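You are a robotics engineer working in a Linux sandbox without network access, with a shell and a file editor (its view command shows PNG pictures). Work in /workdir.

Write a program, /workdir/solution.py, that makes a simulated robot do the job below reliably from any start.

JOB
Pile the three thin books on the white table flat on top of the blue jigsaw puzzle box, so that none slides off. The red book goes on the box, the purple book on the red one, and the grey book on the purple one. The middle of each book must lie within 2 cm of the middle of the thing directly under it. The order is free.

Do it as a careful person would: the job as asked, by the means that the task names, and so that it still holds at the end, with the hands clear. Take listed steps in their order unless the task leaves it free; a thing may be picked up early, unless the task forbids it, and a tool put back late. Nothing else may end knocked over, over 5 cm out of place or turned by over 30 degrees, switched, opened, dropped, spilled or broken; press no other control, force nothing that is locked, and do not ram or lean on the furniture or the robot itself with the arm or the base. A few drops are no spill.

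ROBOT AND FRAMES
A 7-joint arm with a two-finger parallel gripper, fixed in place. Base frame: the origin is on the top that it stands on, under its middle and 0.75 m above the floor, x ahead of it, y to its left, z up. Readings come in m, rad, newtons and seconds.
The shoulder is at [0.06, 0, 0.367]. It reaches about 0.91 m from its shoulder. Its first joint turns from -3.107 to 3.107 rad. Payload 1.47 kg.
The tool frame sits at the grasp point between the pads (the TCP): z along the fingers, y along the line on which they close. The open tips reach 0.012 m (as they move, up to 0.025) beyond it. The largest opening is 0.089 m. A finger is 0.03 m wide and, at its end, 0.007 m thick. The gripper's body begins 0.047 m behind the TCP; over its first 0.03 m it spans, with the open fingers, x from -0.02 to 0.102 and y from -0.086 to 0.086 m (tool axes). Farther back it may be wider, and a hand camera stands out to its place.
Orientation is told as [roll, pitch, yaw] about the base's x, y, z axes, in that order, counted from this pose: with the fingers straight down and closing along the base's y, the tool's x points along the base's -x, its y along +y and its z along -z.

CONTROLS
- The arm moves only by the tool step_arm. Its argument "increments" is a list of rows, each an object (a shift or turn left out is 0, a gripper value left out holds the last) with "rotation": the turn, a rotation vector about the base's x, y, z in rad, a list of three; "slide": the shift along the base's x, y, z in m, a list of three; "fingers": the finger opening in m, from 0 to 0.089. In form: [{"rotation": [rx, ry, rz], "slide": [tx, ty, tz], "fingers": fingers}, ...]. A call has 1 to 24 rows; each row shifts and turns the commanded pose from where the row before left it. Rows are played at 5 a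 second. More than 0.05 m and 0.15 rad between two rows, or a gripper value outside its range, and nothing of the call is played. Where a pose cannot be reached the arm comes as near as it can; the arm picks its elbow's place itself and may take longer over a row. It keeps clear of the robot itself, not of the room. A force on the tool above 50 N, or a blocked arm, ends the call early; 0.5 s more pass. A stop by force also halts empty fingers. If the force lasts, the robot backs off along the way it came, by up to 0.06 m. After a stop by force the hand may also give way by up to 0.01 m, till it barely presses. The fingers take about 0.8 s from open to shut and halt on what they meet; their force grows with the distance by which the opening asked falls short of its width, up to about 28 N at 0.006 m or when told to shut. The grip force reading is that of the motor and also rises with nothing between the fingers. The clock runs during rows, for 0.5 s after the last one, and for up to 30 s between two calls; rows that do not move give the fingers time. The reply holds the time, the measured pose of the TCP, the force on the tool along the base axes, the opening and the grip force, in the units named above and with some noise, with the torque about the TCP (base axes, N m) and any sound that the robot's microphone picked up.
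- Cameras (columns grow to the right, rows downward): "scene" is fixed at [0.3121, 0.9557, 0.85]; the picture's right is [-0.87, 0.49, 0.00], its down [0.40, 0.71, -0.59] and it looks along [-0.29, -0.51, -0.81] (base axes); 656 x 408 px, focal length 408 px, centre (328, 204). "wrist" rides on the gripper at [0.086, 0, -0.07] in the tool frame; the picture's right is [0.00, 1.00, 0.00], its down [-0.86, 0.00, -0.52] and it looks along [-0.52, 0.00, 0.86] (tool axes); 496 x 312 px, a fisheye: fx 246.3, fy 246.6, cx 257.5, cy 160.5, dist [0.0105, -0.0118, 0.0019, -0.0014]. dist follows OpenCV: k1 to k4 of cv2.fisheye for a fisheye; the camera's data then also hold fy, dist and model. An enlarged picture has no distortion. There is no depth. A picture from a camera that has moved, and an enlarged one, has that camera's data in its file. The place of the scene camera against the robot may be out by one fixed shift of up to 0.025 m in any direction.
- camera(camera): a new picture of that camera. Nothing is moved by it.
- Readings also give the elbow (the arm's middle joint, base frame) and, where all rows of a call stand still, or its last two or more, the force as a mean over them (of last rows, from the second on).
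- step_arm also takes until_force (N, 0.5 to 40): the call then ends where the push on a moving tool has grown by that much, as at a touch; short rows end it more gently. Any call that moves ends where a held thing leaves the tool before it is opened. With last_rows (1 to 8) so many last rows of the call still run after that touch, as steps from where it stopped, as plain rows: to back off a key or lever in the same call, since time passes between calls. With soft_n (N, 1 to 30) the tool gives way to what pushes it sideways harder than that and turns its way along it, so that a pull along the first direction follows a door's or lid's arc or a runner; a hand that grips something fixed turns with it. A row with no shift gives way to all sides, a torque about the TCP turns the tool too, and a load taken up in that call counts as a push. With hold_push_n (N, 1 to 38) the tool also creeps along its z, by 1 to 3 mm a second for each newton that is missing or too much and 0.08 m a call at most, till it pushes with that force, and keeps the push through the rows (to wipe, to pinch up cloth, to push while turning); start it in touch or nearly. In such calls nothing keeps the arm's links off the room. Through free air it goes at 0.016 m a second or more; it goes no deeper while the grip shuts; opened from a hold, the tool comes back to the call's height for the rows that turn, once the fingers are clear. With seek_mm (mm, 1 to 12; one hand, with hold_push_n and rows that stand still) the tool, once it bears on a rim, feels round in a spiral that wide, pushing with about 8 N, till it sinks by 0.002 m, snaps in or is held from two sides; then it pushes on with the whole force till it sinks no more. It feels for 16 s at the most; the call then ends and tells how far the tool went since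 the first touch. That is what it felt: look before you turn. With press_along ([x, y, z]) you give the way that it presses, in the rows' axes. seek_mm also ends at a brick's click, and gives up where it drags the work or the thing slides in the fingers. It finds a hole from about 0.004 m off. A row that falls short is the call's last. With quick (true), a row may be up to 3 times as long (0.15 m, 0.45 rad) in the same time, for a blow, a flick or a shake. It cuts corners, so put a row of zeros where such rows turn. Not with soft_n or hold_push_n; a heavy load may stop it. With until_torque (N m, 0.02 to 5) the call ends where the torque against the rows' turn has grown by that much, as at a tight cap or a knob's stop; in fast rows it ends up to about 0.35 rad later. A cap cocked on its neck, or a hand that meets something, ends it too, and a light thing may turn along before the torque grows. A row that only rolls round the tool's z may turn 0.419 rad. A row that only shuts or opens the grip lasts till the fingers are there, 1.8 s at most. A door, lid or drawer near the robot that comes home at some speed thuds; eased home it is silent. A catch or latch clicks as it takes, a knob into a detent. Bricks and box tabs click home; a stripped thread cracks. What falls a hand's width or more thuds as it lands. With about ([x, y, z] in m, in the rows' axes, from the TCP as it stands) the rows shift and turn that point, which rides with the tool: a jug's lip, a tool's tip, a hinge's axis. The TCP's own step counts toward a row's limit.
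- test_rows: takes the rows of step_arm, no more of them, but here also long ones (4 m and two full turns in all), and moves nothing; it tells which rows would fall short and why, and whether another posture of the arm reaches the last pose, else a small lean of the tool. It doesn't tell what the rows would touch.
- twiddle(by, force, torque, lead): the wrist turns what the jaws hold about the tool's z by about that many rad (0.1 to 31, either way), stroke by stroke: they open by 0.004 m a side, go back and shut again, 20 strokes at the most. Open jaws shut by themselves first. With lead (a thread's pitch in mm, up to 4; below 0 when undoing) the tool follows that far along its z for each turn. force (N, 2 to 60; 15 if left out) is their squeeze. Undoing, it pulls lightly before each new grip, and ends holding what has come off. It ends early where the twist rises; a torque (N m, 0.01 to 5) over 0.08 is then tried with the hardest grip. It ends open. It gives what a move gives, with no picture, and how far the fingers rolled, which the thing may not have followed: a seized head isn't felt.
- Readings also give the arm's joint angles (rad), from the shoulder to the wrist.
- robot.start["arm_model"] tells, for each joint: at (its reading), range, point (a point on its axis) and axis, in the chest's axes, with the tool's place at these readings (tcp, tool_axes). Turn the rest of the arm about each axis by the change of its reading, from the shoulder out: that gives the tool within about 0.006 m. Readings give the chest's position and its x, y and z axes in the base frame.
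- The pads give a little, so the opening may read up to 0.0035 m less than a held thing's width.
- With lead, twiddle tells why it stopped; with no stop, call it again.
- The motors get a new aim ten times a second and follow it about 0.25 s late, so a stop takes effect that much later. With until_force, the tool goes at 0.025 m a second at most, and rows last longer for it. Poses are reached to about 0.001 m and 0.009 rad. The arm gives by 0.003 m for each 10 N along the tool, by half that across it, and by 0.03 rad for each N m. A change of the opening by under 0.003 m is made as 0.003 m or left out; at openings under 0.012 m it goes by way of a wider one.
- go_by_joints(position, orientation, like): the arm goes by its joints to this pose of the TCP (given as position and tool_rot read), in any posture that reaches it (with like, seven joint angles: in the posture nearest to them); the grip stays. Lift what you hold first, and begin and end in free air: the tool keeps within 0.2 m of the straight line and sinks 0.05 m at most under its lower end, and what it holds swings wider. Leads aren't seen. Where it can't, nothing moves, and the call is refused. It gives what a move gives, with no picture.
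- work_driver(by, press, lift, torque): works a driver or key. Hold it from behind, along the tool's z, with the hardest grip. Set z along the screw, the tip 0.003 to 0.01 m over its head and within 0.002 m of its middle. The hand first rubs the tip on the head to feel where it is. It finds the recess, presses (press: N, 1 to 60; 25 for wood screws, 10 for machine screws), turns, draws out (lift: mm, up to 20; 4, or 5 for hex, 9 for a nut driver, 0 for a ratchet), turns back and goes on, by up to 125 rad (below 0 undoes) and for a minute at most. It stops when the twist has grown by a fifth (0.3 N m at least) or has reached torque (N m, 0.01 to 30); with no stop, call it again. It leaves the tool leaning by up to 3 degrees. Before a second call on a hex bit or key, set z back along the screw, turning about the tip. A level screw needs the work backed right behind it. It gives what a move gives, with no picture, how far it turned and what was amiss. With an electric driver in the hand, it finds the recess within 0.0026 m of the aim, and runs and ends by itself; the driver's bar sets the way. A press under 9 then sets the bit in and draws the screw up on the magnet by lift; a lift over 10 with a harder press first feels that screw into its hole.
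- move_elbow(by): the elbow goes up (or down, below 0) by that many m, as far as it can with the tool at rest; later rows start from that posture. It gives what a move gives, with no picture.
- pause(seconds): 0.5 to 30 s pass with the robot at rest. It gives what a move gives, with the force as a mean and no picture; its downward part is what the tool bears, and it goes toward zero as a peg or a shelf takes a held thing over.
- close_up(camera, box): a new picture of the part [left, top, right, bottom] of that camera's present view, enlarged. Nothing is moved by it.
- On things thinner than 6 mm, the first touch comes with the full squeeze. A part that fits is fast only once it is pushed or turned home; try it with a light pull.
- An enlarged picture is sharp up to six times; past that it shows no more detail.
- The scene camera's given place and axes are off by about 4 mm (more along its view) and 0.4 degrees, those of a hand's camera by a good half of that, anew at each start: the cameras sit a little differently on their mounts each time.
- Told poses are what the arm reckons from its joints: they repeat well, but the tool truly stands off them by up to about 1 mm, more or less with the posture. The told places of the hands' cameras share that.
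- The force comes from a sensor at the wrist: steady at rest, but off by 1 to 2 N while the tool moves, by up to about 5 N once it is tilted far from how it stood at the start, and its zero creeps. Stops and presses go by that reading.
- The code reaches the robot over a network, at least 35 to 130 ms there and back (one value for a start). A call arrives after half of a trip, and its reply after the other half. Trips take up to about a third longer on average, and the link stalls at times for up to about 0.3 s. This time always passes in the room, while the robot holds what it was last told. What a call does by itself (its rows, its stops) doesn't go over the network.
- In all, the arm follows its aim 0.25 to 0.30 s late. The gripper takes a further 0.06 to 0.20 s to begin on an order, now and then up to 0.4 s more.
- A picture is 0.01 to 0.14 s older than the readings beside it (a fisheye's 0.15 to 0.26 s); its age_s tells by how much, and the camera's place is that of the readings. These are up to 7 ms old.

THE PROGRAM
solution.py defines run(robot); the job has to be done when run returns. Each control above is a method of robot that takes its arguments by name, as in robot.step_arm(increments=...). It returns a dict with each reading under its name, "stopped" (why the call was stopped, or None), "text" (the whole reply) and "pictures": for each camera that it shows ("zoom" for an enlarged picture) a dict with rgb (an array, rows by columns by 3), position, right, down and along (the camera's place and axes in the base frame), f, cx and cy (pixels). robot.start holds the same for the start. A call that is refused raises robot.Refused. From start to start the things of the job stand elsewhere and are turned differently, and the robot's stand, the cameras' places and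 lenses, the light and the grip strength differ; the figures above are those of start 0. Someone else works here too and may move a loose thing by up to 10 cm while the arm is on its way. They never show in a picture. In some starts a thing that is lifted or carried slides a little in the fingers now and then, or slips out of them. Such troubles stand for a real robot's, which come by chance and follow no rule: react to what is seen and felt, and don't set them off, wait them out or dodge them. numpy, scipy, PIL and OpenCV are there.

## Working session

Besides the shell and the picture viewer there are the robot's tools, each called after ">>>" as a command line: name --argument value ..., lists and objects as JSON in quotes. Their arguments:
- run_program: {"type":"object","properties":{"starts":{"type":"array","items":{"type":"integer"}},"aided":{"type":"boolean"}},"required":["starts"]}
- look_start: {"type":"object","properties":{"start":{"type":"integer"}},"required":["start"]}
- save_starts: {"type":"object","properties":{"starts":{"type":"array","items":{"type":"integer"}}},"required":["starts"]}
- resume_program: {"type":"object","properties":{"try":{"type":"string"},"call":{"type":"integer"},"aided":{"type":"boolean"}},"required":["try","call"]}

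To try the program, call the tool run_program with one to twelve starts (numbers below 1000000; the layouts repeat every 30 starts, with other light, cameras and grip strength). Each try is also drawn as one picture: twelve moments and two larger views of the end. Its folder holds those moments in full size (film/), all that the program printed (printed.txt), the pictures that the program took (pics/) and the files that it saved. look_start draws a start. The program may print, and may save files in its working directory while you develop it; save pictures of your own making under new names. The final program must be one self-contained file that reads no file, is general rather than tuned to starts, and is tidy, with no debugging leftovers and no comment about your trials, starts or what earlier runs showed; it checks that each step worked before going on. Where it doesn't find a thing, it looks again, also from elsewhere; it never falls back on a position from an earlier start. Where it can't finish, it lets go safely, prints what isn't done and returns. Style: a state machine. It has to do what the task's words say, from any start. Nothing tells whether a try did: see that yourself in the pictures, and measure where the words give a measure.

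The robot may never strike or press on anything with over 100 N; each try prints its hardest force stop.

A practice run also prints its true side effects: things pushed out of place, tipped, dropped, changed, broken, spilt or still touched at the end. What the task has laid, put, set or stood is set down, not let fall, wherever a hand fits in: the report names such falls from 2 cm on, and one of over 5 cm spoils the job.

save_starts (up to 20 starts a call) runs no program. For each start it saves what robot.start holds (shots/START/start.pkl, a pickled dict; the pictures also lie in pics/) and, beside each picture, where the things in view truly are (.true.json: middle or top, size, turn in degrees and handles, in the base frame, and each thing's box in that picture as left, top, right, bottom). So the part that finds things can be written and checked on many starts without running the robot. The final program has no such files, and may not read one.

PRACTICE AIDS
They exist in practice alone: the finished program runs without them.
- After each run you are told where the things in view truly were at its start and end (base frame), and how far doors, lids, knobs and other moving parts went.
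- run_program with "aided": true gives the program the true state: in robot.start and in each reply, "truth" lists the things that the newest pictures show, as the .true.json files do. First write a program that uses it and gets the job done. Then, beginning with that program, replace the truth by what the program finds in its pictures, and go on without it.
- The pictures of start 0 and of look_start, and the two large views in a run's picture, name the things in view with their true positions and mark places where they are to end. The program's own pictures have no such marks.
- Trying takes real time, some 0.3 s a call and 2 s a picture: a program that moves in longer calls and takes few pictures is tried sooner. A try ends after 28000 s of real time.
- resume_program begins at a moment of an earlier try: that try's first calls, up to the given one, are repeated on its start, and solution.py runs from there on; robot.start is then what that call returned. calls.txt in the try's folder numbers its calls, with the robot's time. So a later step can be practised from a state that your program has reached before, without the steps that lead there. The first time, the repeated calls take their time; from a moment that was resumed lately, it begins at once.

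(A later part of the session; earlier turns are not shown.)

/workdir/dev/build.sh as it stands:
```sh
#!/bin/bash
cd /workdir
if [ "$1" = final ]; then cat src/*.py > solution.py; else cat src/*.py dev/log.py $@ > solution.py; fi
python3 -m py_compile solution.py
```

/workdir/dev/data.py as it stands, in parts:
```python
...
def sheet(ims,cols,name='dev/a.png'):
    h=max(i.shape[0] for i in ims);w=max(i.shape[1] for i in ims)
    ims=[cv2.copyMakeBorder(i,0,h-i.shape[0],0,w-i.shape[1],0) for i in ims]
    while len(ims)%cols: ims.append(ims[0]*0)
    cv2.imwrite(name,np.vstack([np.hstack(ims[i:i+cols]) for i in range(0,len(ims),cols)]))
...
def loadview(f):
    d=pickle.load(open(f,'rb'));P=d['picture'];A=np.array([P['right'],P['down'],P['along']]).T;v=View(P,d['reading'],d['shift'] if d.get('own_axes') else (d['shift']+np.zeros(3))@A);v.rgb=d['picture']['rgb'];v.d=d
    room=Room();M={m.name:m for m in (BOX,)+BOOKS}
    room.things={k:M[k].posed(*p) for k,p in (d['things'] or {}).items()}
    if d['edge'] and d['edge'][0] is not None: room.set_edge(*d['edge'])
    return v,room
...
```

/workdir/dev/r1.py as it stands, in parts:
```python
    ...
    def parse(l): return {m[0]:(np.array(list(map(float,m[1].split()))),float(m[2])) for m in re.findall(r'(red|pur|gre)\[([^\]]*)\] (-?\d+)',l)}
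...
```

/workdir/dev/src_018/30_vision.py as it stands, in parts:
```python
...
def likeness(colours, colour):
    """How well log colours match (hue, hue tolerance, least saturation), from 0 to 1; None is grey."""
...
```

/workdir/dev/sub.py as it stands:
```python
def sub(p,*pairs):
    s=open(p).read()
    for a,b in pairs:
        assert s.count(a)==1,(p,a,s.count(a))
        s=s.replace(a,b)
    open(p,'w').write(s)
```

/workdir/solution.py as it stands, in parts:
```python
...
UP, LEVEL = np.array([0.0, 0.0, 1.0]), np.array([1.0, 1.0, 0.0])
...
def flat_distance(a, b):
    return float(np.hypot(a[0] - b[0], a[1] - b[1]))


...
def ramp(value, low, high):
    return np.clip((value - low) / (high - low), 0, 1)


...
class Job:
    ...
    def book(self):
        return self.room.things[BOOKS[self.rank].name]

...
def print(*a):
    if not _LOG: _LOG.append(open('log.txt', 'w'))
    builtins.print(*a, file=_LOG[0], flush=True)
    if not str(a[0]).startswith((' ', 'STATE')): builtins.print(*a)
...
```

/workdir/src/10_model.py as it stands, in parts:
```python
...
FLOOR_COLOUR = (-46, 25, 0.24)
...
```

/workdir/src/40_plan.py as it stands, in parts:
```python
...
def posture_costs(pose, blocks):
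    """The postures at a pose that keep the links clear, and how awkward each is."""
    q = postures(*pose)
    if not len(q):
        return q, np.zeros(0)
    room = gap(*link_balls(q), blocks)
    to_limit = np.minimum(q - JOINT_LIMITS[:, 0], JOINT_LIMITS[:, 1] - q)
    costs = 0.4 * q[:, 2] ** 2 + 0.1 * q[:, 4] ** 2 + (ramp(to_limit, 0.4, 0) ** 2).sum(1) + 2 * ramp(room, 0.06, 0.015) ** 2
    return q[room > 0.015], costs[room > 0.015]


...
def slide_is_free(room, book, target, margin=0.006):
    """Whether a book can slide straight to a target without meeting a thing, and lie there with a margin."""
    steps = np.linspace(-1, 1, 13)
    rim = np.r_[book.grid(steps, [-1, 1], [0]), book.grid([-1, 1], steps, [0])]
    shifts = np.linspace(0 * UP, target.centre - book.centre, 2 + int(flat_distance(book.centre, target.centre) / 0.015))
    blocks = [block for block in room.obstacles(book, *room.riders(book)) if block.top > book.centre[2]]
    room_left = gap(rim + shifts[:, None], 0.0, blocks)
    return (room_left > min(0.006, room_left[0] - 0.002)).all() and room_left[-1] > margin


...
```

```bash
cd /workdir && grep -v refine runs/020_start25/log.txt | cut -c1-220 | sed 's/ q\[.*\]//' | head -50
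```

```text
  droop 0.06613210899532539
STATE carry 0
    125.7 go_by_joints {'dq': 0.01} p[0.4358, 0.1035, 0.1797] r[-1.548, -0.01, -3.107] F[0.8, 0.3, -4.9] M[-0.46, 0.09, 0.11] w0.0288 g28 
    127.1 step_arm {'n': 4} p[0.4053, 0.1196, 0.1811] r[-1.543, -0.007, -3.087] F[1.0, 0.3, -4.8] M[-0.46, 0.08, 0.16] w0.0288 g28 
    128.7 step_arm {'n': 5} p[0.346, 0.1477, 0.18] r[-1.525, -0.033, -3.079] F[0.9, 0.2, -5.2] M[-0.44, 0.09, 0.16] w0.0288 g28 
    130.2 step_arm {'n': 5} p[0.2866, 0.1779, 0.1811] r[-1.503, -0.031, -3.058] F[0.7, 0.2, -4.8] M[-0.48, 0.06, 0.13] w0.0288 g28 
    131.6 step_arm {'n': 4} p[0.256, 0.1915, 0.1794] r[-1.496, -0.046, -3.052] F[0.7, 0.4, -4.8] M[-0.46, 0.06, 0.12] w0.0288 g28 
      picture 1 scene [('red', [0.27, 0.295, 0.147], 70), ('jig', [0.263, 0.376, 0.03], 0), ('pur', [0.325, 0.028, 0.012], 90), ('gre', [0.682, 0.386, 0.011], 90)]
  END carry cpu 1.0 red[0.267 0.29  0.144] 66 err[-3 -5 -3] pur[0.326 0.029 0.012] 45 err[ 1  1 -1] jig[0.263 0.375 0.03 ] 67 err[ 0 -1  0] gre[0.684 0.385 0.011] 45 err[ 2 -1  0]
STATE lay 0
    132.6 step_arm {'n': 1} p[0.2563, 0.1926, 0.1792] r[-1.496, -0.046, -3.052] F[0.8, 0.7, -4.7] M[-0.47, 0.06, 0.15] w0.0288 g28 
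    133.6 pause {} p[0.2563, 0.1926, 0.1792] r[-1.497, -0.046, -3.052] F[0.7, 0.6, -4.8] M[-0.47, 0.07, 0.13] w0.0288 g28 
    139.0 step_arm {'until_force': 8, 'n': 24} p[0.2566, 0.1924, 0.1075] r[-1.494, -0.039, -3.052] F[0.9, 0.2, -3.9] M[-0.38, 0.08, 0.15] w0.0245 g28 
    140.9 step_arm {'until_force': 8, 'n': 7} p[0.2564, 0.1928, 0.0879] r[-1.511, -0.038, -3.049] F[0.5, 0.2, -1.7] M[0.18, 0.12, 0.16] w0.0229 g28 
    142.0 pause {} p[0.2565, 0.1928, 0.0878] r[-1.511, -0.038, -3.049] F[0.5, 0.8, -1.9] M[0.23, 0.13, 0.19] w0.0229 g28 
      picture 2 scene [('red', [0.271, 0.302, 0.079], 85), ('jig', [0.263, 0.376, 0.03], 0), ('pur', [0.325, 0.028, 0.012], 90), ('gre', [0.682, 0.386, 0.011], 90)]
    143.1 step_arm {'n': 1} p[0.2566, 0.1931, 0.0864] r[-1.494, -0.042, -3.051] F[1.3, 0.6, -2.3] M[-0.03, -0.04, 0.15] w0.0340 g1 
    144.3 step_arm {'n': 1} p[0.2566, 0.1934, 0.0868] r[-1.494, -0.04, -3.051] F[1.3, 1.2, -2.5] M[0.02, -0.03, 0.14] w0.0464 g1 
    145.4 step_arm {'n': 1} p[0.2564, 0.1923, 0.0869] r[-1.494, -0.04, -3.051] F[0.9, 0.4, -0.2] M[0.01, 0.01, 0.14] w0.0583 g0 
    146.5 pause {} p[0.2564, 0.1923, 0.0868] r[-1.494, -0.04, -3.051] F[0.8, 0.4, -0.2] M[0.02, 0.0, 0.13] w0.0583 g0 
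    147.7 step_arm {'n': 3} p[0.2399, 0.1536, 0.0892] r[-1.494, -0.04, -3.052] F[0.6, 0.3, -0.2] M[0.04, 0.01, 0.1] w0.0583 g0 
    149.4 step_arm {'n': 6} p[0.2396, 0.1538, 0.1783] r[-1.503, -0.047, -3.053] F[1.2, 0.6, -0.3] M[0.04, 0.01, 0.18] w0.0583 g0 
    152.5 go_by_joints {'dq': 0.13} p[0.1861, 0.1595, 0.1907] r[0.012, -0.923, 3.133] F[0.3, 1.3, 0.5] M[-0.11, -0.01, 0.13] w0.0583 g0 
    155.3 go_by_joints {'dq': 0.06} p[0.2222, 0.3272, 0.3365] r[-0.004, 0.365, 2.531] F[-0.5, -0.8, 0.1] M[0.11, -0.07, 0.04] w0.0583 g0 
    156.3 go_by_joints {'dq': 0.01} p[0.2217, 0.3263, 0.2664] r[0.0, 0.366, 2.533] F[-0.7, -0.6, -0.3] M[0.08, -0.11, 0.04] w0.0583 g0 
    157.3 pause {} p[0.2217, 0.3266, 0.2669] r[-0.002, 0.365, 2.533] F[-0.5, -0.7, 0.0] M[0.09, -0.08, 0.03] w0.0583 g0 
      picture 3 wrist [('red', [0.27, 0.298, 0.071], 90), ('jig', [0.263, 0.376, 0.03], 0), ('pur', [0.325, 0.028, 0.012], 90), ('gre', [0.682, 0.386, 0.011], 90)]
  END lay cpu 0.6 red[0.27  0.298 0.072] 67 err[0 0 1] pur[0.326 0.029 0.012] 45 err[ 1  1 -1] jig[0.262 0.375 0.03 ] 68 err[-1 -1  0] gre[0.684 0.385 0.011] 45 err[ 2 -1  0]
STATE let_go 0
  END let_go cpu 0.0 red[0.27  0.298 0.072] 67 err[0 0 1] pur[0.326 0.029 0.012] 45 err[ 1  1 -1] jig[0.262 0.375 0.03 ] 68 err[-1 -1  0] gre[0.684 0.385 0.011] 45 err[ 2 -1  0]
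Not done: the red book is off the middle of the jigsaw box; the purple book does not lie on the red book; the grey book does not lie on the purple book.
```

```bash
cd /workdir && dev/build.sh final && awk 'length>120{print FILENAME": "FNR": "length}' src/*.py; python3 -m pyflakes solution.py; python3 -m pycodestyle --max-line-length=120 solution.py | head; python3 - <<'EOF'
import ast,re,collections
src=open('/workdir/solution.py').read();t=ast.parse(src)
names=[]
for n in ast.walk(t):
    if isinstance(n,(ast.FunctionDef,ast.ClassDef)): names.append(n.name)
for n in t.body:
    if isinstance(n,ast.Assign):
        for x in ast.walk(n.targets[0]):
            if isinstance(x,ast.Name): names.append(x.id)
    if isinstance(n,(ast.Import,ast.ImportFrom)): names+= [a.asname or a.name for a in n.names]
print([n for n in names if len(re.findall(r'\b'+n+r'\b',src))<2])
EOF
grep -n -B3 -A3 '^# -----------' solution.py | head -90
```

```text
src/40_plan.py: 19: 125
src/40_plan.py: 105: 121
[]
14-from scipy.optimize import linprog
15-from scipy.spatial.transform import Rotation
16-
17:# ---------------------------------------------------------------- geometry
18-
19-UP, LEVEL = np.array([0.0, 0.0, 1.0]), np.array([1.0, 1.0, 0.0])
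20-TOOL_DOWN = np.diag([-1.0, 1.0, -1.0])
--
145-PILE = (BOX,) + BOOKS
146-FLOOR_COLOUR = (-46, 25, 0.24)
147-
148:# ---------------------------------------------------------------- the arm
149-
150-SHOULDER = np.array([0.06, 0.0, 0.367])
151-UPPER_ARM = np.array([0.0525, 0.0, 0.293])
--
234-    parts = [placed_balls(*frames[name], balls) for name, balls in LINK_BALLS.items()]
235-    return np.concatenate([c for c, _ in parts], -2), np.concatenate([r for _, r in parts])
236-
237:# ---------------------------------------------------------------- the room
238-
239-STAND = [Block((-0.005, 0.04, 0.05), (0.29, 0.36, 0.1)), Block((0.06, 0, 0.25), (0.14, 0.14, 0.38)),
240-         Block((-0.11, 0.17, 0.6), (0.07, 0.07, 1.2))]
--
371-def shifted(pose, shift):
372-    return pose[0] + shift, pose[1]
373-
374:# ---------------------------------------------------------------- vision
375-
376-
377-class View:
--
677-    return shift if np.abs(effects @ shift - spread).max() < 0.005 and np.abs(shift).max() < 0.01 else None
678-
679-
680:# ---------------------------------------------------------------- planning
681-
682-EDGE_DEPTH = 0.028  # how far inside the table's edge the middle of a book stays when it is slid out
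683-LEAST_GRIP, MOST_GRIP = 0.026, 0.035  # the depth of the pads on a book
--
1019-        return plan_sliding_off(room, book)
1020-    return plan_approach(room, book, support) or plan_making_room(room, book, support)
1021-
1022:# ---------------------------------------------------------------- the robot's controls
1023-
1024-
1025-class Setback(Exception):
--
1091-            for stop in np.linspace(start, goal, 2 + int(np.abs(goal - start)[:6].max() / 1.0))[1:]:
1092-                self.hop(stop)
1093-
1094:# ---------------------------------------------------------------- keeping track of the things
1095-
1096-SURE = 0.55  # the least score of a fit that is believed
1097-
--
1264-            fit, score = refine(thing, self.views[-1:], blocks, 0.006)
1265-            room.things[thing.name] = fit if score > 0.7 else thing
1266-
1267:# ---------------------------------------------------------------- the state machine
1268-
1269-PRESS_FORCE = 13.0
1270-PRYING_LEVER = 0.018  # between the places where a tipped book bears on the upper and on the lower pad
python3.13: No module named pyflakes
python3.13: No module named pycodestyle
```

```bash
cd /workdir && cat > /tmp/e3.py <<'EOF'
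import sys; sys.path.insert(0,'dev')
from sub import sub
sub('src/40_plan.py',
('''    costs = 0.4 * q[:, 2] ** 2 + 0.1 * q[:, 4] ** 2 + (ramp(to_limit, 0.4, 0) ** 2).sum(1) + 2 * ramp(room, 0.06, 0.015) ** 2
''','''    costs = (0.4 * q[:, 2] ** 2 + 0.1 * q[:, 4] ** 2
             + (ramp(to_limit, 0.4, 0) ** 2).sum(1) + 2 * ramp(room, 0.06, 0.015) ** 2)
'''),
('''    shifts = np.linspace(0 * UP, target.centre - book.centre, 2 + int(flat_distance(book.centre, target.centre) / 0.015))
''','''    count = 2 + int(flat_distance(book.centre, target.centre) / 0.015)
    shifts = np.linspace(np.zeros(3), target.centre - book.centre, count)
'''))
EOF
python3 /tmp/e3.py && cat > dev/build.sh <<'EOF'
#!/bin/bash
cd /workdir
python3 - "$@" <<'PY'
import glob,re,sys
text='\n\n\n'.join(open(f).read().strip('\n') for f in sorted(glob.glob('src/*.py')))+'\n'
text=re.sub(r'\n+(# -{64} )',r'\n\n\n\1',text)
if sys.argv[1:]!=['final']: text+=''.join(open(f).read() for f in ['dev/log.py']+sys.argv[1:])
open('solution.py','w').write(text)
PY
python3 -m py_compile solution.py
EOF
dev/build.sh && awk 'length>120' src/*.py; tail -5 solution.py
```

```text
_refine = refine
def refine(thing, views, blocks, span=0.015):
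    fit, score = _refine(thing, views, blocks, span)
    print('        refine %s span %.3f -> %s %.1f score %.2f moved %.0f' % (thing.name[:3], span, np.round(fit.centre, 3), np.degrees(fit.yaw), score, 1000 * flat_distance(fit.centre, thing.centre)))
    return fit, score
```

>>> run_program --starts '[44,52,55,56,64,33,48,60]'

```text
start 44: the program ran to its end; ended at 364 s after 242 calls; force stops 0; side effects: none; picture: runs/021_start44/film.png
truly, at the start (base frame, m): book mountain roads middle [0.502, 0.205, 0.012], turned 135.0 degrees; box of jigsaw puzzle middle [0.228, 0.296, 0.03], turned 152.0 degrees; book garden stories middle [0.325, 0.028, 0.012], turned 135.0 degrees; book desert cooking middle [0.682, 0.385, 0.011], turned 135.0 degrees; lid middle [0.092, 0.757, 0.159], turned 45.0 degrees; paint can middle [0.092, 0.757, 0.079], turned 45.0 degrees; white sample tile middle [-0.057, 0.622, 0.02], turned -48.0 degrees; white sample tile middle [-0.057, 0.622, 0.012], turned -47.0 degrees; white sample tile middle [-0.057, 0.622, 0.004], turned -42.0 degrees; green sample tile middle [-0.148, 0.53, 0.02], turned -47.0 degrees; green sample tile middle [-0.148, 0.53, 0.012], turned -42.0 degrees; green sample tile middle [-0.148, 0.53, 0.004], turned -47.0 degrees
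truly, at the end (base frame, m): book mountain roads middle [0.233, 0.293, 0.071], turned -74.0 degrees; box of jigsaw puzzle middle [0.228, 0.296, 0.03], turned 152.0 degrees; book garden stories middle [0.233, 0.296, 0.094], turned -22.0 degrees; book desert cooking middle [0.234, 0.297, 0.117], turned -22.0 degrees
slide: something has been moved
Done: the three books are piled on the box.

start 52: the program ran to its end; ended at 361 s after 241 calls; force stops 0; side effects: none; picture: runs/021_start52/film.png
truly, at the start (base frame, m): book mountain roads middle [0.502, 0.205, 0.012], turned 135.0 degrees; box of jigsaw puzzle middle [0.396, 0.62, 0.03], turned -38.0 degrees; book garden stories middle [0.325, 0.028, 0.012], turned 135.0 degrees; book desert cooking middle [0.682, 0.386, 0.011], turned 135.0 degrees
truly, at the end (base frame, m): book mountain roads middle [0.396, 0.62, 0.071], turned -38.0 degrees; box of jigsaw puzzle middle [0.396, 0.62, 0.03], turned -38.0 degrees; book garden stories middle [0.392, 0.622, 0.094], turned -39.0 degrees; book desert cooking middle [0.393, 0.622, 0.117], turned -39.0 degrees; lid middle [0.092, 0.757, 0.159], turned 45.0 degrees; paint can middle [0.092, 0.757, 0.079], turned 45.0 degrees; hand vacuum power button middle [0.444, 0.972, 0.152], slid to -0.0 (shut 0.0, open 0.002)
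truly, parts that move: hand vacuum power button slides from 0 (shut) to 2 (open) mm: -0 at the start, -0 to -0 on the way, -0 at the end
Done: the three books are piled on the box.

start 55: the program ran to its end; ended at 329 s after 221 calls; force stops 0; side effects: none; picture: runs/021_start55/film.png
truly, at the start (base frame, m): book mountain roads middle [0.502, 0.205, 0.012], turned 135.0 degrees; box of jigsaw puzzle middle [0.263, 0.376, 0.03], turned 67.0 degrees; book garden stories middle [0.325, 0.028, 0.012], turned 135.0 degrees; book desert cooking middle [0.682, 0.386, 0.011], turned 135.0 degrees
truly, at the end (base frame, m): book mountain roads middle [0.267, 0.38, 0.071], turned 158.0 degrees; box of jigsaw puzzle middle [0.263, 0.376, 0.03], turned 67.0 degrees; book garden stories middle [0.269, 0.38, 0.094], turned 177.0 degrees; book desert cooking middle [0.269, 0.381, 0.117], turned -179.0 degrees
Done: the three books are piled on the box.

start 56: the program ran to its end; ended at 340 s after 246 calls; force stops 0; side effects: none; picture: runs/021_start56/film.png
truly, at the start (base frame, m): book mountain roads middle [0.467, 0.17, 0.012], turned 135.0 degrees; box of jigsaw puzzle middle [0.31, 0.386, 0.03], turned -80.0 degrees; book garden stories middle [0.29, -0.007, 0.012], turned 135.0 degrees; book desert cooking middle [0.647, 0.35, 0.011], turned 135.0 degrees
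truly, at the end (base frame, m): book mountain roads middle [0.313, 0.385, 0.071], turned 9.0 degrees; box of jigsaw puzzle middle [0.31, 0.386, 0.03], turned -80.0 degrees; book garden stories middle [0.307, 0.382, 0.094], turned -79.0 degrees; book desert cooking middle [0.303, 0.384, 0.117], turned -80.0 degrees
slide: something has been moved
Done: the three books are piled on the box.

start 64: the program ran to its end; ended at 638 s after 270 calls; force stops 0; side effects: none; picture: runs/021_start64/film.png
truly, at the start (base frame, m): book mountain roads middle [0.55, 0.16, 0.012], turned -90.0 degrees; box of jigsaw puzzle middle [0.553, -0.26, 0.03], turned -124.0 degrees; book garden stories middle [0.8, 0.16, 0.012], turned -90.0 degrees; book desert cooking middle [0.295, 0.16, 0.011], turned -90.0 degrees; lid middle [0.45, -0.52, 0.159], turned 180.0 degrees; paint can middle [0.45, -0.52, 0.079], turned 180.0 degrees; white sample tile middle [0.65, -0.53, 0.02], turned 87.0 degrees; white sample tile middle [0.65, -0.53, 0.012], turned 88.0 degrees; white sample tile middle [0.65, -0.53, 0.004], turned 93.0 degrees
truly, at the end (base frame, m): book mountain roads middle [0.55, 0.16, 0.012], turned -90.0 degrees; box of jigsaw puzzle middle [0.553, -0.26, 0.03], turned -124.0 degrees; book garden stories middle [0.8, 0.16, 0.012], turned -90.0 degrees; book desert cooking middle [0.295, 0.16, 0.011], turned -90.0 degrees
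truly, parts that move: hand vacuum power button slides from 0 (shut) to 2 (open) mm: -0 at the start, -0 to -0 on the way, -0 at the end
survey: the jigsaw box is not to be seen
survey: too little of the table's edge is to be seen
survey: too little of the table's edge is to be seen
survey: too little of the table's edge is to be seen
survey: too little of the table's edge is to be seen
survey: too little of the table's edge is to be seen
survey: too little of the table's edge is to be seen
survey: too little of the table's edge is to be seen
survey: too little of the table's edge is to be seen
survey: too little of the table's edge is to be seen
survey: too little of the table's edge is to be seen
survey: too little of the table's edge is to be seen
survey: too little of the table's edge is to be seen
survey: too little of the table's edge is to be seen
survey: too little of the table's edge is to be seen
Not done: the red book does not lie on the jigsaw box; the purple book does not lie on the red book; the grey book does not lie on the purple book.

start 33: the program ran to its end; ended at 354 s after 243 calls; force stops 0; side effects: none; picture: runs/021_start33/film.png
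truly, at the start (base frame, m): book mountain roads middle [0.502, 0.205, 0.012], turned 135.0 degrees; box of jigsaw puzzle middle [0.392, 0.445, 0.03], turned -24.0 degrees; book garden stories middle [0.325, 0.028, 0.012], turned 135.0 degrees; book desert cooking middle [0.682, 0.385, 0.011], turned 135.0 degrees; lid middle [0.092, 0.757, 0.159], turned 45.0 degrees; white sample tile middle [-0.057, 0.622, 0.02], turned -48.0 degrees; green sample tile middle [-0.148, 0.53, 0.02], turned -47.0 degrees; white sample tile middle [-0.057, 0.622, 0.012], turned -47.0 degrees; green sample tile middle [-0.148, 0.53, 0.012], turned -42.0 degrees; white sample tile middle [-0.057, 0.622, 0.004], turned -42.0 degrees; green sample tile middle [-0.148, 0.53, 0.004], turned -47.0 degrees; paint can middle [0.092, 0.757, 0.079], turned 45.0 degrees
truly, at the end (base frame, m): book mountain roads middle [0.39, 0.449, 0.071], turned -136.0 degrees; box of jigsaw puzzle middle [0.392, 0.445, 0.03], turned -24.0 degrees; book garden stories middle [0.392, 0.449, 0.094], turned -144.0 degrees; book desert cooking middle [0.393, 0.451, 0.117], turned -144.0 degrees
slide: something has been moved
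Done: the three books are piled on the box.

start 48: the program ran to its end; ended at 394 s after 266 calls; force stops 0; side effects: none; picture: runs/021_start48/film.png
truly, at the start (base frame, m): book mountain roads middle [0.55, 0.16, 0.012], turned -90.0 degrees; box of jigsaw puzzle middle [0.399, -0.241, 0.03], turned -114.0 degrees; book garden stories middle [0.8, 0.16, 0.012], turned -90.0 degrees; book desert cooking middle [0.295, 0.16, 0.011], turned -90.0 degrees
truly, at the end (base frame, m): book mountain roads middle [0.405, -0.24, 0.071], turned 179.0 degrees; box of jigsaw puzzle middle [0.399, -0.242, 0.03], turned -115.0 degrees; book garden stories middle [0.402, -0.238, 0.094], turned -27.0 degrees; book desert cooking middle [0.402, -0.238, 0.117], turned -27.0 degrees; lid middle [0.45, -0.52, 0.159], turned 180.0 degrees; paint can middle [0.45, -0.52, 0.079], turned 180.0 degrees
truly, parts that move: hand vacuum power button slides from 0 (shut) to 2 (open) mm: -0 at the start, -0 to -0 on the way, -0 at the end
Done: the three books are piled on the box.

start 60: the program ran to its end; ended at 380 s after 228 calls; force stops 0; side effects: none; picture: runs/021_start60/film.png
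truly, at the start (base frame, m): book mountain roads middle [0.26, 0.45, 0.012], turned 180.0 degrees; box of jigsaw puzzle middle [-0.018, 0.686, 0.03], turned -172.0 degrees; book garden stories middle [0.26, 0.2, 0.012], turned 180.0 degrees; book desert cooking middle [0.26, 0.705, 0.011], turned 180.0 degrees
truly, at the end (base frame, m): book mountain roads middle [-0.014, 0.687, 0.071], turned 135.0 degrees; box of jigsaw puzzle middle [-0.018, 0.686, 0.03], turned -172.0 degrees; book garden stories middle [-0.013, 0.685, 0.094], turned -84.0 degrees; book desert cooking middle [-0.014, 0.687, 0.117], turned -84.0 degrees; lid middle [-0.42, 0.55, 0.159], turned 90.0 degrees
truly, parts that move: hand vacuum power button slides from 0 (shut) to 2 (open) mm: -0 at the start, -0 to -0 on the way, -0 at the end
Done: the three books are piled on the box.
```

```bash
cd /workdir && sed 's/ q\[.*\]//' runs/021_start64/log.txt | grep -v "go_by\|pause" | cut -c1-200 | head -130
```

```text
STATE survey 0
      picture 1 scene []
        refine red span 0.025 -> [0.548 0.16  0.012] -0.3 score 0.94 moved 3
        refine red span 0.025 -> [-0.364  0.52   0.012] -45.9 score 0.00 moved 30
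        refine red span 0.025 -> [-0.382  0.509  0.012] 13.9 score 0.00 moved 17
        refine red span 0.025 -> [-0.381  0.468  0.012] 42.7 score 0.00 moved 21
        refine red span 0.025 -> [-0.402  0.479  0.012] -28.6 score 0.03 moved 23
      picture 2 wrist []
        refine red span 0.025 -> [0.55  0.161 0.012] -0.1 score 0.94 moved 3
      picture 3 wrist []
        refine red span 0.025 -> [0.55  0.161 0.012] 0.0 score 0.94 moved 1
      picture 4 wrist []
        refine red span 0.025 -> [0.549 0.161 0.012] -0.3 score 0.94 moved 2
      picture 5 wrist []
        refine red span 0.025 -> [0.55  0.16  0.012] -0.1 score 0.94 moved 2
      picture 6 scene []
        refine pur span 0.025 -> [0.798 0.159 0.012] -0.3 score 0.92 moved 3
      picture 7 wrist []
        refine pur span 0.025 -> [0.799 0.16  0.012] -0.1 score 0.88 moved 2
      picture 8 scene []
      picture 9 wrist []
      picture 10 wrist []
        refine jig span 0.025 -> [ 0.541 -0.205  0.03 ] -34.1 score 0.40 moved 22
      picture 11 wrist []
      picture 12 wrist []
      picture 13 wrist []
  END survey cpu 8.0 red[0.549 0.16  0.012] -0 pur[0.799 0.16  0.012] -0
survey: the jigsaw box is not to be seen
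STATE recover 0
  END recover cpu 0.0 red[0.549 0.16  0.012] -0 pur[0.799 0.16  0.012] -0
STATE survey 0
      picture 14 scene []
        refine jig span 0.025 -> [ 0.553 -0.263  0.03 ] 55.8 score 0.85 moved 4
        refine jig span 0.025 -> [ 0.576 -0.228  0.03 ] 55.8 score 0.60 moved 6
        refine jig span 0.025 -> [ 0.632 -0.22   0.03 ] -34.1 score 0.20 moved 7
        refine jig span 0.025 -> [ 0.561 -0.319  0.03 ] -35.6 score 0.28 moved 10
        refine jig span 0.025 -> [ 0.496 -0.272  0.03 ] -34.1 score 0.29 moved 2
      picture 15 wrist []
        refine jig span 0.025 -> [ 0.553 -0.26   0.03 ] 55.8 score 0.95 moved 3
      picture 16 scene []
        refine gre span 0.025 -> [ 0.046 -0.287  0.011] -76.3 score 0.50 moved 7
        refine gre span 0.025 -> [ 0.422 -0.348  0.011] -71.4 score 0.45 moved 8
        refine gre span 0.025 -> [ 0.067 -0.278  0.011] -81.6 score 0.42 moved 4
        refine gre span 0.025 -> [0.279 0.012 0.011] -0.3 score 0.46 moved 4
        refine gre span 0.025 -> [ 0.192 -0.276  0.011] -85.9 score 0.36 moved 2
      picture 17 wrist []
        refine gre span 0.025 -> [ 0.056 -0.285  0.011] -84.6 score 0.00 moved 10
        refine gre span 0.025 -> [ 0.097 -0.305  0.011] 4.7 score 0.02 moved 21
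        refine gre span 0.025 -> [ 0.113 -0.314  0.011] -86.4 score 0.06 moved 5
        refine gre span 0.025 -> [ 0.161 -0.25   0.011] -74.1 score 0.01 moved 8
        refine gre span 0.025 -> [ 0.13  -0.299  0.011] 6.7 score 0.00 moved 12
        refine gre span 0.025 -> [ 0.056 -0.27   0.011] -108.7 score 0.01 moved 27
        refine gre span 0.025 -> [ 0.097 -0.305  0.011] 4.7 score 0.02 moved 17
        refine gre span 0.015 -> [ 0.097 -0.305  0.011] 4.6 score 0.02 moved 0
        refine gre span 0.006 -> [ 0.097 -0.305  0.011] 4.8 score 0.02 moved 0
        refine gre span 0.025 -> [ 0.097 -0.305  0.011] 4.7 score 0.02 moved 17
        refine gre span 0.015 -> [ 0.097 -0.305  0.011] 4.6 score 0.02 moved 0
        refine gre span 0.006 -> [ 0.097 -0.305  0.011] 4.8 score 0.02 moved 0
        refine gre span 0.025 -> [ 0.186 -0.263  0.011] 12.6 score 0.03 moved 8
        refine gre span 0.015 -> [ 0.188 -0.266  0.011] 14.1 score 0.00 moved 3
        refine gre span 0.006 -> [ 0.188 -0.266  0.011] 14.5 score 0.00 moved 0
        refine gre span 0.025 -> [ 0.186 -0.263  0.011] 12.6 score 0.03 moved 8
        refine gre span 0.015 -> [ 0.188 -0.266  0.011] 14.1 score 0.00 moved 3
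        refine gre span 0.006 -> [ 0.188 -0.266  0.011] 14.5 score 0.00 moved 0
        refine gre span 0.025 -> [ 0.093 -0.315  0.011] -87.7 score 0.09 moved 18
        refine gre span 0.015 -> [ 0.093 -0.315  0.011] -87.9 score 0.07 moved 1
        refine gre span 0.006 -> [ 0.092 -0.315  0.011] -87.6 score 0.09 moved 2
        refine gre span 0.025 -> [ 0.093 -0.315  0.011] -87.7 score 0.09 moved 18
        refine gre span 0.015 -> [ 0.093 -0.315  0.011] -87.9 score 0.07 moved 1
        refine gre span 0.006 -> [ 0.092 -0.315  0.011] -87.6 score 0.09 moved 2
        refine gre span 0.025 -> [ 0.097 -0.305  0.011] 4.7 score 0.02 moved 21
        refine gre span 0.015 -> [ 0.097 -0.305  0.011] 4.8 score 0.02 moved 1
        refine gre span 0.006 -> [ 0.097 -0.305  0.011] 4.2 score 0.02 moved 0
        refine gre span 0.025 -> [ 0.097 -0.305  0.011] 4.7 score 0.02 moved 21
        refine gre span 0.015 -> [ 0.097 -0.305  0.011] 4.8 score 0.02 moved 1
        refine gre span 0.006 -> [ 0.097 -0.305  0.011] 4.2 score 0.02 moved 0
        refine gre span 0.025 -> [ 0.188 -0.266  0.011] 14.0 score 0.01 moved 15
        refine gre span 0.015 -> [ 0.188 -0.266  0.011] 13.8 score 0.01 moved 0
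        refine gre span 0.006 -> [ 0.188 -0.266  0.011] 14.0 score 0.01 moved 0
        refine gre span 0.025 -> [ 0.188 -0.266  0.011] 14.0 score 0.01 moved 15
        refine gre span 0.015 -> [ 0.188 -0.266  0.011] 13.8 score 0.01 moved 0
        refine gre span 0.006 -> [ 0.188 -0.266  0.011] 14.0 score 0.01 moved 0
        refine gre span 0.025 -> [ 0.113 -0.313  0.011] -86.4 score 0.05 moved 4
        refine gre span 0.015 -> [ 0.113 -0.313  0.011] -86.6 score 0.05 moved 0
        refine gre span 0.006 -> [ 0.113 -0.313  0.011] -86.4 score 0.05 moved 0
        refine gre span 0.025 -> [ 0.113 -0.313  0.011] -86.4 score 0.05 moved 4
        refine gre span 0.015 -> [ 0.113 -0.313  0.011] -86.6 score 0.05 moved 0
        refine gre span 0.006 -> [ 0.113 -0.313  0.011] -86.4 score 0.05 moved 0
        refine gre span 0.025 -> [ 0.159 -0.234  0.011] -79.6 score 0.00 moved 12
        refine gre span 0.015 -> [ 0.162 -0.245  0.011] -76.7 score 0.00 moved 11
        refine gre span 0.006 -> [ 0.161 -0.241  0.011] -76.9 score 0.00 moved 3
        refine gre span 0.025 -> [ 0.136 -0.24   0.066] -88.1 score 0.00 moved 15
        refine gre span 0.015 -> [ 0.148 -0.243  0.061] -93.5 score 0.00 moved 12
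        refine gre span 0.006 -> [ 0.145 -0.242  0.063] -91.3 score 0.00 moved 3
        refine gre span 0.025 -> [ 0.078 -0.316  0.011] -88.8 score 0.00 moved 14
        refine gre span 0.015 -> [ 0.093 -0.315  0.011] -88.2 score 0.08 moved 15
        refine gre span 0.006 -> [ 0.093 -0.315  0.011] -88.0 score 0.08 moved 0
        refine gre span 0.025 -> [ 0.078 -0.316  0.011] -88.8 score 0.00 moved 14
        refine gre span 0.015 -> [ 0.093 -0.315  0.011] -88.2 score 0.08 moved 15
        refine gre span 0.006 -> [ 0.093 -0.315  0.011] -88.0 score 0.08 moved 0
        refine gre span 0.025 -> [ 0.151 -0.273  0.011] -165.0 score 0.00 moved 10
        refine gre span 0.015 -> [ 0.151 -0.272  0.011] -164.4 score 0.00 moved 1
        refine gre span 0.006 -> [ 0.151 -0.273  0.011] -165.3 score 0.00 moved 1
        refine gre span 0.025 -> [ 0.151 -0.273  0.011] -165.0 score 0.00 moved 10
        refine gre span 0.015 -> [ 0.151 -0.272  0.011] -164.4 score 0.00 moved 1
        refine gre span 0.006 -> [ 0.151 -0.273  0.011] -165.3 score 0.00 moved 1
        refine gre span 0.025 -> [ 0.055 -0.263  0.011] -79.4 score 0.00 moved 22
        refine gre span 0.015 -> [ 0.043 -0.288  0.011] -77.0 score 0.00 moved 27
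        refine gre span 0.006 -> [ 0.043 -0.288  0.011] -76.8 score 0.00 moved 0
        refine gre span 0.025 -> [ 0.084 -0.241  0.065] -89.4 score 0.01 moved 15
        refine gre span 0.015 -> [ 0.086 -0.241  0.062] -89.8 score 0.02 moved 2
        refine gre span 0.006 -> [ 0.086 -0.241  0.062] -89.8 score 0.02 moved 0
        refine gre span 0.025 -> [ 0.187 -0.267  0.011] -166.2 score 0.02 moved 25
        refine gre span 0.015 -> [ 0.187 -0.267  0.011] -166.0 score 0.03 moved 0
        refine gre span 0.006 -> [ 0.187 -0.267  0.011] -166.2 score 0.03 moved 0
        refine gre span 0.025 -> [ 0.187 -0.267  0.011] -166.2 score 0.02 moved 25
        refine gre span 0.015 -> [ 0.187 -0.267  0.011] -166.0 score 0.03 moved 0
        refine gre span 0.006 -> [ 0.187 -0.267  0.011] -166.2 score 0.03 moved 0
        refine gre span 0.025 -> [ 0.12  -0.238  0.063] -88.4 score 0.00 moved 27
        refine gre span 0.015 -> [ 0.109 -0.25   0.011] -87.3 score 0.02 moved 15
        refine gre span 0.006 -> [ 0.107 -0.254  0.011] -81.9 score 0.01 moved 5
        refine gre span 0.025 -> [ 0.138 -0.238  0.063] -88.4 score 0.00 moved 10
        refine gre span 0.015 -> [ 0.147 -0.242  0.06 ] -92.3 score 0.00 moved 10
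        refine gre span 0.006 -> [ 0.145 -0.242  0.062] -90.7 score 0.00 moved 2
        refine gre span 0.025 -> [ 0.091 -0.283  0.011] -86.7 score 0.00 moved 40
        refine gre span 0.015 -> [ 0.108 -0.281  0.011] -85.2 score 0.11 moved 18
        refine gre span 0.006 -> [ 0.108 -0.281  0.011] -85.2 score 0.11 moved 0
        refine gre span 0.025 -> [ 0.091 -0.283  0.011] -86.7 score 0.00 moved 40
        refine gre span 0.015 -> [ 0.108 -0.281  0.011] -85.2 score 0.11 moved 18
        refine gre span 0.006 -> [ 0.108 -0.281  0.011] -85.2 score 0.11 moved 0
```

View /workdir/runs/021_start64/film.png

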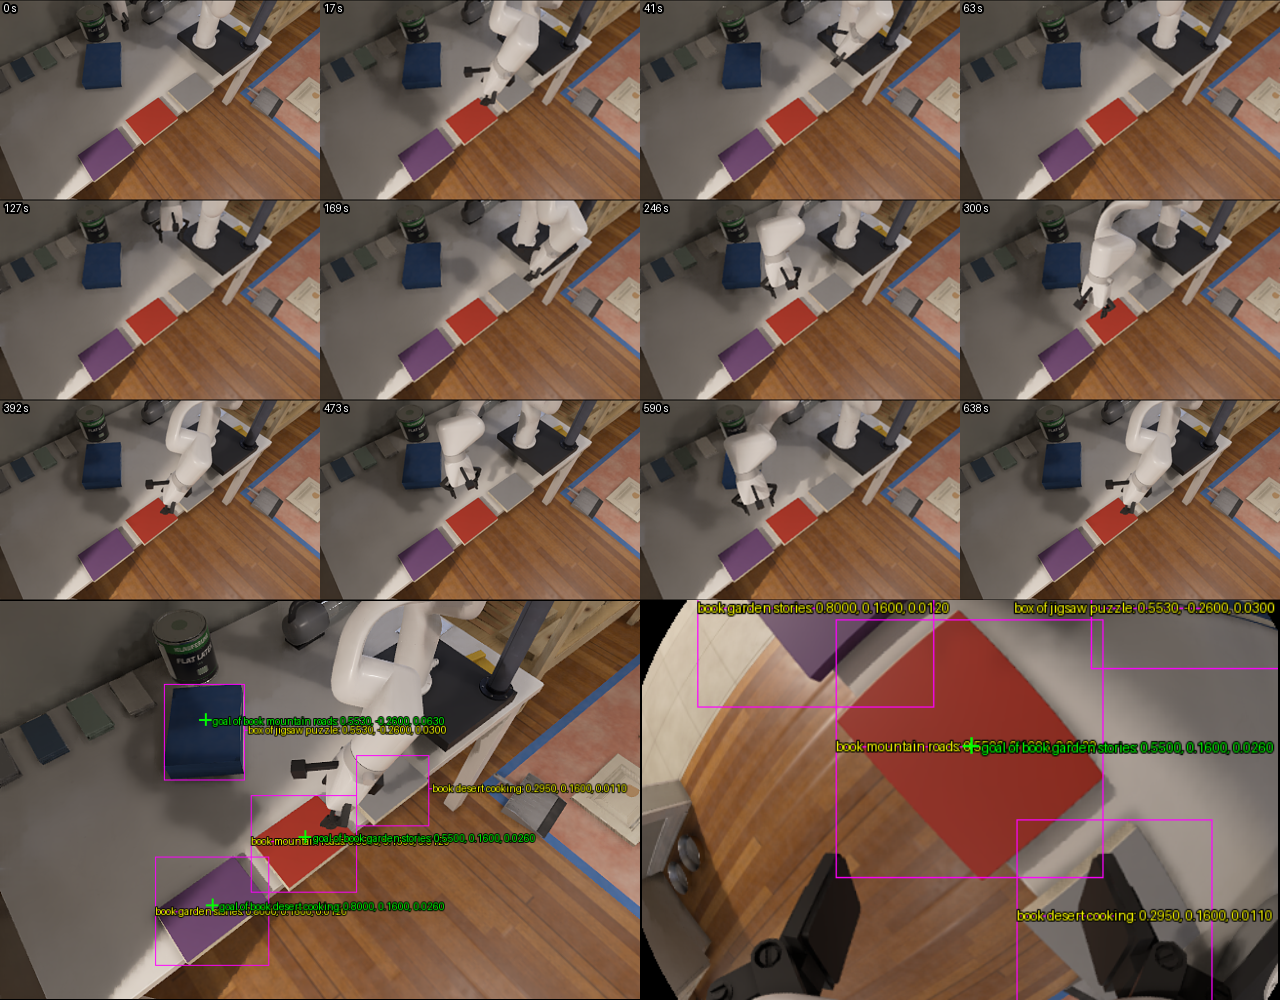

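```bash
cd /workdir && grep -E "EDGE|^survey|END survey|picture" runs/021_start64/log.txt | cut -c1-170 | head -60; cat dev/t12.py; ls runs/021_start64/*.pkl | wc -l
```

```text
      picture 1 scene []
      picture 2 wrist []
      picture 3 wrist []
      picture 4 wrist []
      picture 5 wrist []
      picture 6 scene []
      picture 7 wrist []
      picture 8 scene []
      picture 9 wrist []
      picture 10 wrist []
      picture 11 wrist []
      picture 12 wrist []
      picture 13 wrist []
  END survey cpu 8.0 red[0.549 0.16  0.012] -0 pur[0.799 0.16  0.012] -0
survey: the jigsaw box is not to be seen
      picture 14 scene []
      picture 15 wrist []
      picture 16 scene []
      picture 17 wrist []
      picture 18 wrist []
      picture 19 wrist []
      picture 20 wrist []
      picture 21 wrist []
      picture 22 wrist []
      picture 23 wrist []
      picture 24 wrist []
      picture 25 wrist []
      picture 26 wrist []
  END survey cpu 47.3 red[0.549 0.16  0.012] -0 pur[0.799 0.16  0.012] -0 jig[ 0.553 -0.26   0.03 ] 56 gre[0.295 0.161 0.011] 0
  EDGE 97.50 0.0893 shift {'scene': array([0., 0., 0.]), 'wrist': array([0.0006, 0.0011, 0.    ])}
survey: too little of the table's edge is to be seen
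      picture 27 scene []
      picture 28 wrist []
      picture 29 wrist []
      picture 30 wrist []
      picture 31 wrist []
  END survey cpu 8.4 red[0.549 0.16  0.012] -0 pur[0.799 0.16  0.012] -0 jig[ 0.553 -0.26   0.03 ] 56 gre[0.295 0.161 0.011] 0
  EDGE 90.00 0.1630 shift {'scene': array([0., 0., 0.]), 'wrist': array([0.0006, 0.0011, 0.    ])}
survey: too little of the table's edge is to be seen
      picture 32 scene []
      picture 33 wrist []
      picture 34 wrist []
      picture 35 wrist []
      picture 36 wrist []
  END survey cpu 9.6 red[0.549 0.16  0.012] -0 pur[0.799 0.16  0.012] -0 jig[ 0.553 -0.26   0.03 ] 56 gre[0.295 0.161 0.011] 0
  EDGE 90.00 0.1630 shift {'scene': array([0., 0., 0.]), 'wrist': array([0.0006, 0.0011, 0.    ])}
survey: too little of the table's edge is to be seen
      picture 37 scene []
      picture 38 wrist []
      picture 39 wrist []
      picture 40 wrist []
      picture 41 wrist []
      picture 42 wrist []
  END survey cpu 19.2 red[0.549 0.16  0.012] -0 pur[0.799 0.16  0.012] -0 jig[ 0.553 -0.26   0.03 ] 56 gre[0.295 0.161 0.011] 0
  EDGE 90.00 0.1633 shift {'scene': array([0., 0., 0.]), 'wrist': array([0.0006, 0.0011, 0.    ])}
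survey: too little of the table's edge is to be seen
      picture 43 scene []
      picture 44 wrist []
      picture 45 wrist []
      picture 46 wrist []
exec(open('dev/data.py').read())
import sys,time
old={};exec(''.join(open(f).read() for f in sorted(glob.glob('dev/src_014/[1-3]*.py'))),old)
for run in sys.argv[1:]:
    V=[loadview(f) for f in sorted(glob.glob(run+'/view*.pkl'))[:40]]
    W=[v for v,r in V if v.d['state']=='survey' and v.d['camera']=='wrist']
    first=[v for v,r in V if r.out is None and v.d['camera']=='wrist'][:12]
    room=next(r for v,r in V if r.out is not None and len(r.things)==4)
    e0=rough_edge(first,[t for t in room.others() if t.colour]) or rough_edge(W,room.others())
    T=next(v for v,r in V if 'red book' in v.d['truth']).d['truth']
    red=np.array(T['red book']['centre']);row=run
    def show(e):
        if e is None: return '  |    None   '
        ang=round(np.degrees(bearing(e[0]))/45)*45
        return '  | %5.1f %4.1f'%(np.degrees(bearing(e[0]))-ang,1000*(e[1]-red@e[0]-.05))
    t0=time.time()
    row+=show(e0)+show(old['fine_edge'](W,room.others()+STAND,*e0))+show(fine_edge(W,room.others()+STAND,*e0))
    for turn,sh in((.12,.01),(-.12,-.015)):
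        p=red+e0[0]*(e0[1]-red@e0[0]+sh);o=rot(2,turn)@e0[0]
        row+=show(fine_edge(W,room.others()+STAND,o,p@o))
    print(row,'%.1f'%(time.time()-t0))
95
```

```bash
cd /workdir && cat > dev/t14.py <<'EOF'
exec(open('dev/data.py').read())
import sys
ims=[]
for f in sys.argv[1:]:
    v,room=loadview(f)
    im=np.ascontiguousarray(v.rgb[:,:,::-1]);fl=likeness(v.image,FLOOR_COLOUR);tb=likeness(v.image,None)
    ims+=[im,np.uint8(np.dstack([tb,tb*0,fl])*255)]
sheet(ims,4)
EOF
python3 dev/t14.py runs/021_start64/view{002,003,004,007,009,010,015,028}.pkl
```

```text
(no output)
```

View /workdir/dev/a.png

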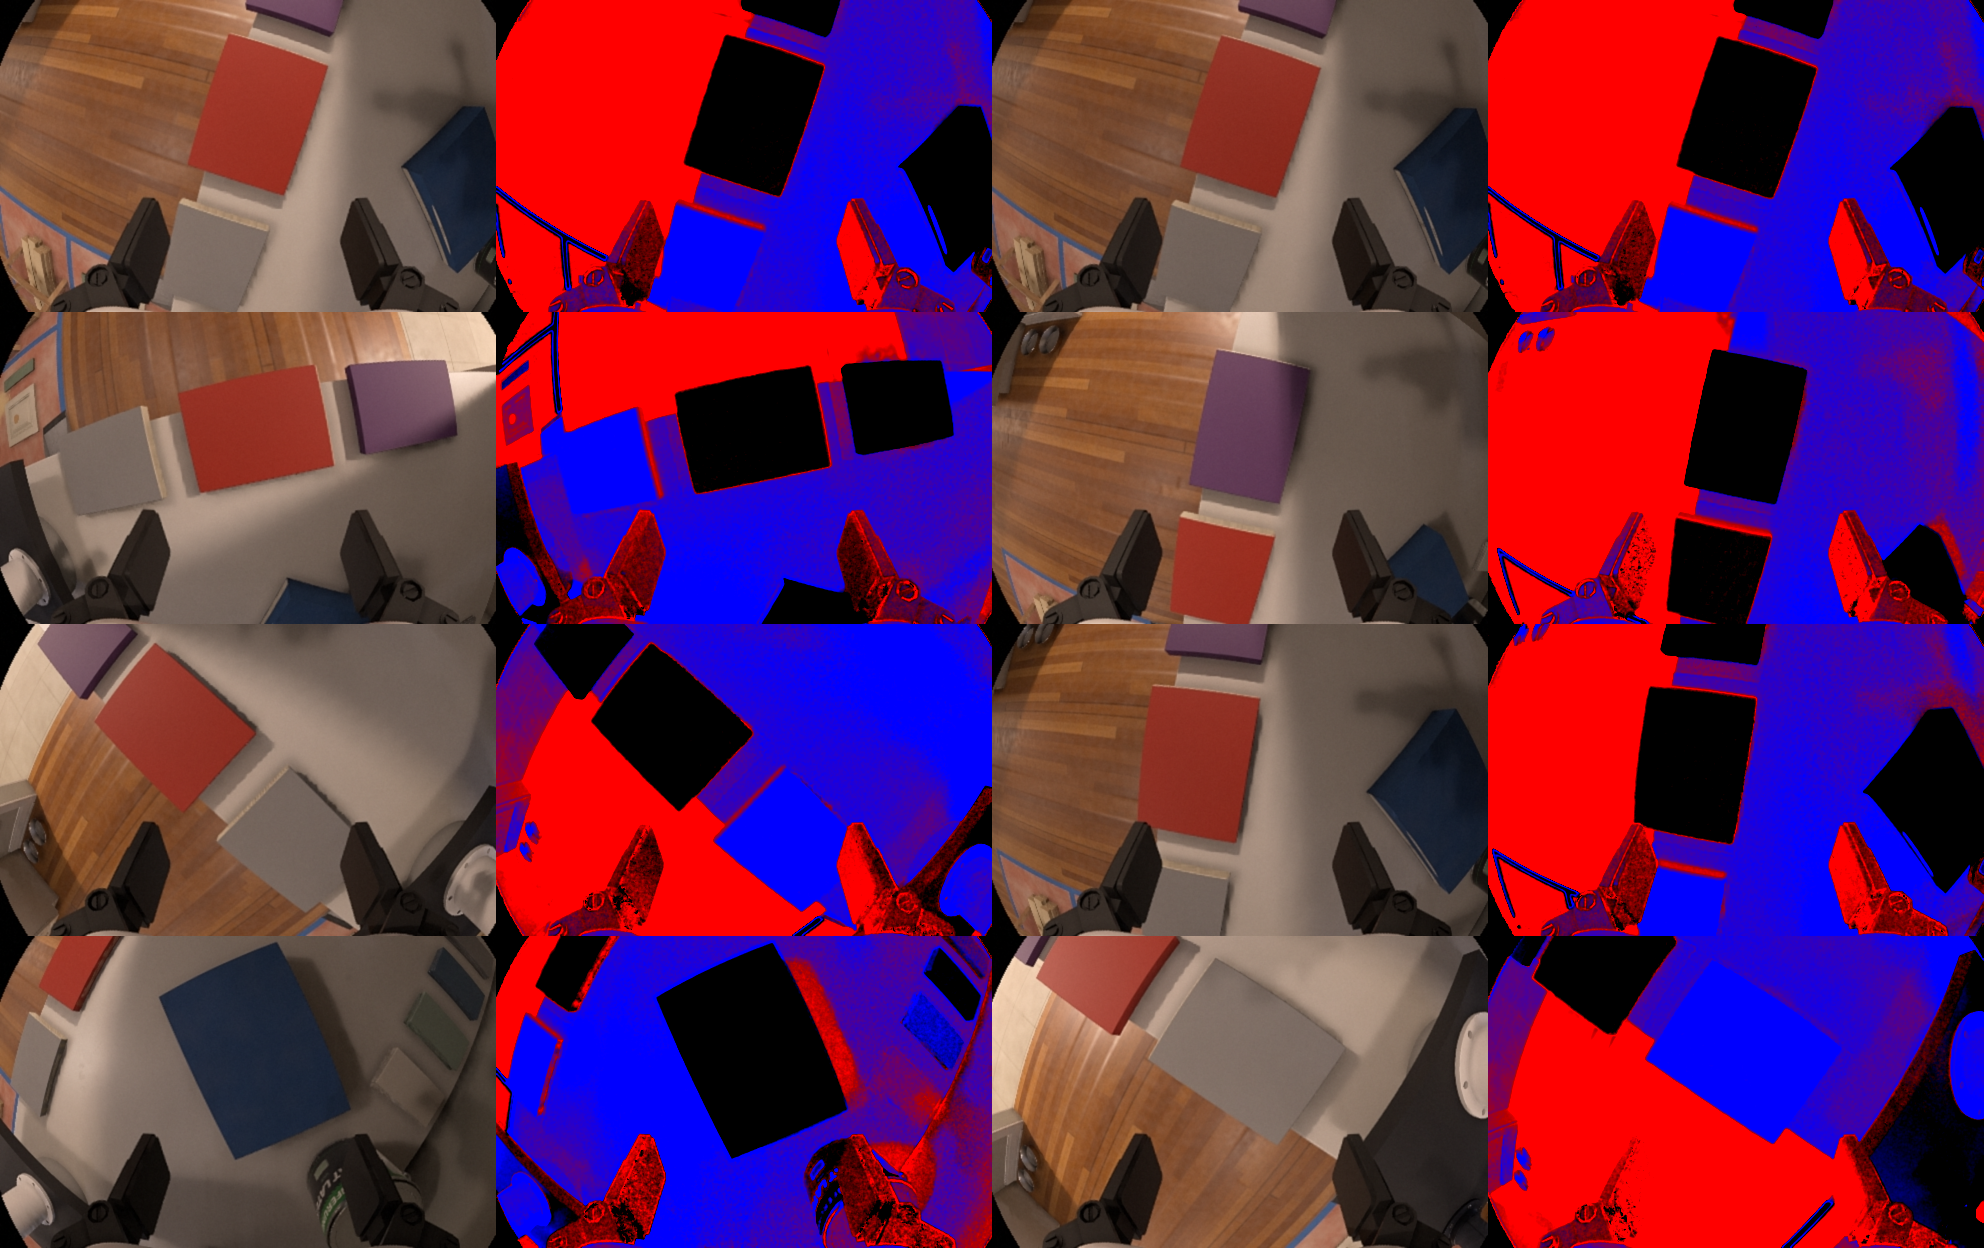

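>>> save_starts --starts '[100,101,102,103,104,105,106,107,108,109,110,111,112,113,114,115,116,117,118,119]'

```text
shots/100: start.pkl, pics/000_scene.true.json, pics/000_wrist.true.json
shots/101: start.pkl, pics/000_scene.true.json, pics/000_wrist.true.json
shots/102: start.pkl, pics/000_scene.true.json, pics/000_wrist.true.json
shots/103: start.pkl, pics/000_scene.true.json, pics/000_wrist.true.json
shots/104: start.pkl, pics/000_scene.true.json, pics/000_wrist.true.json
shots/105: start.pkl, pics/000_scene.true.json, pics/000_wrist.true.json
shots/106: start.pkl, pics/000_scene.true.json, pics/000_wrist.true.json
shots/107: start.pkl, pics/000_scene.true.json, pics/000_wrist.true.json
shots/108: start.pkl, pics/000_scene.true.json, pics/000_wrist.true.json
shots/109: start.pkl, pics/000_scene.true.json, pics/000_wrist.true.json
shots/110: start.pkl, pics/000_scene.true.json, pics/000_wrist.true.json
shots/111: start.pkl, pics/000_scene.true.json, pics/000_wrist.true.json
shots/112: start.pkl, pics/000_scene.true.json, pics/000_wrist.true.json
shots/113: start.pkl, pics/000_scene.true.json, pics/000_wrist.true.json
shots/114: start.pkl, pics/000_scene.true.json, pics/000_wrist.true.json
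shots/115: start.pkl, pics/000_scene.true.json, pics/000_wrist.true.json
shots/116: start.pkl, pics/000_scene.true.json, pics/000_wrist.true.json
shots/117: start.pkl, pics/000_scene.true.json, pics/000_wrist.true.json
shots/118: start.pkl, pics/000_scene.true.json, pics/000_wrist.true.json
shots/119: start.pkl, pics/000_scene.true.json, pics/000_wrist.true.json
```

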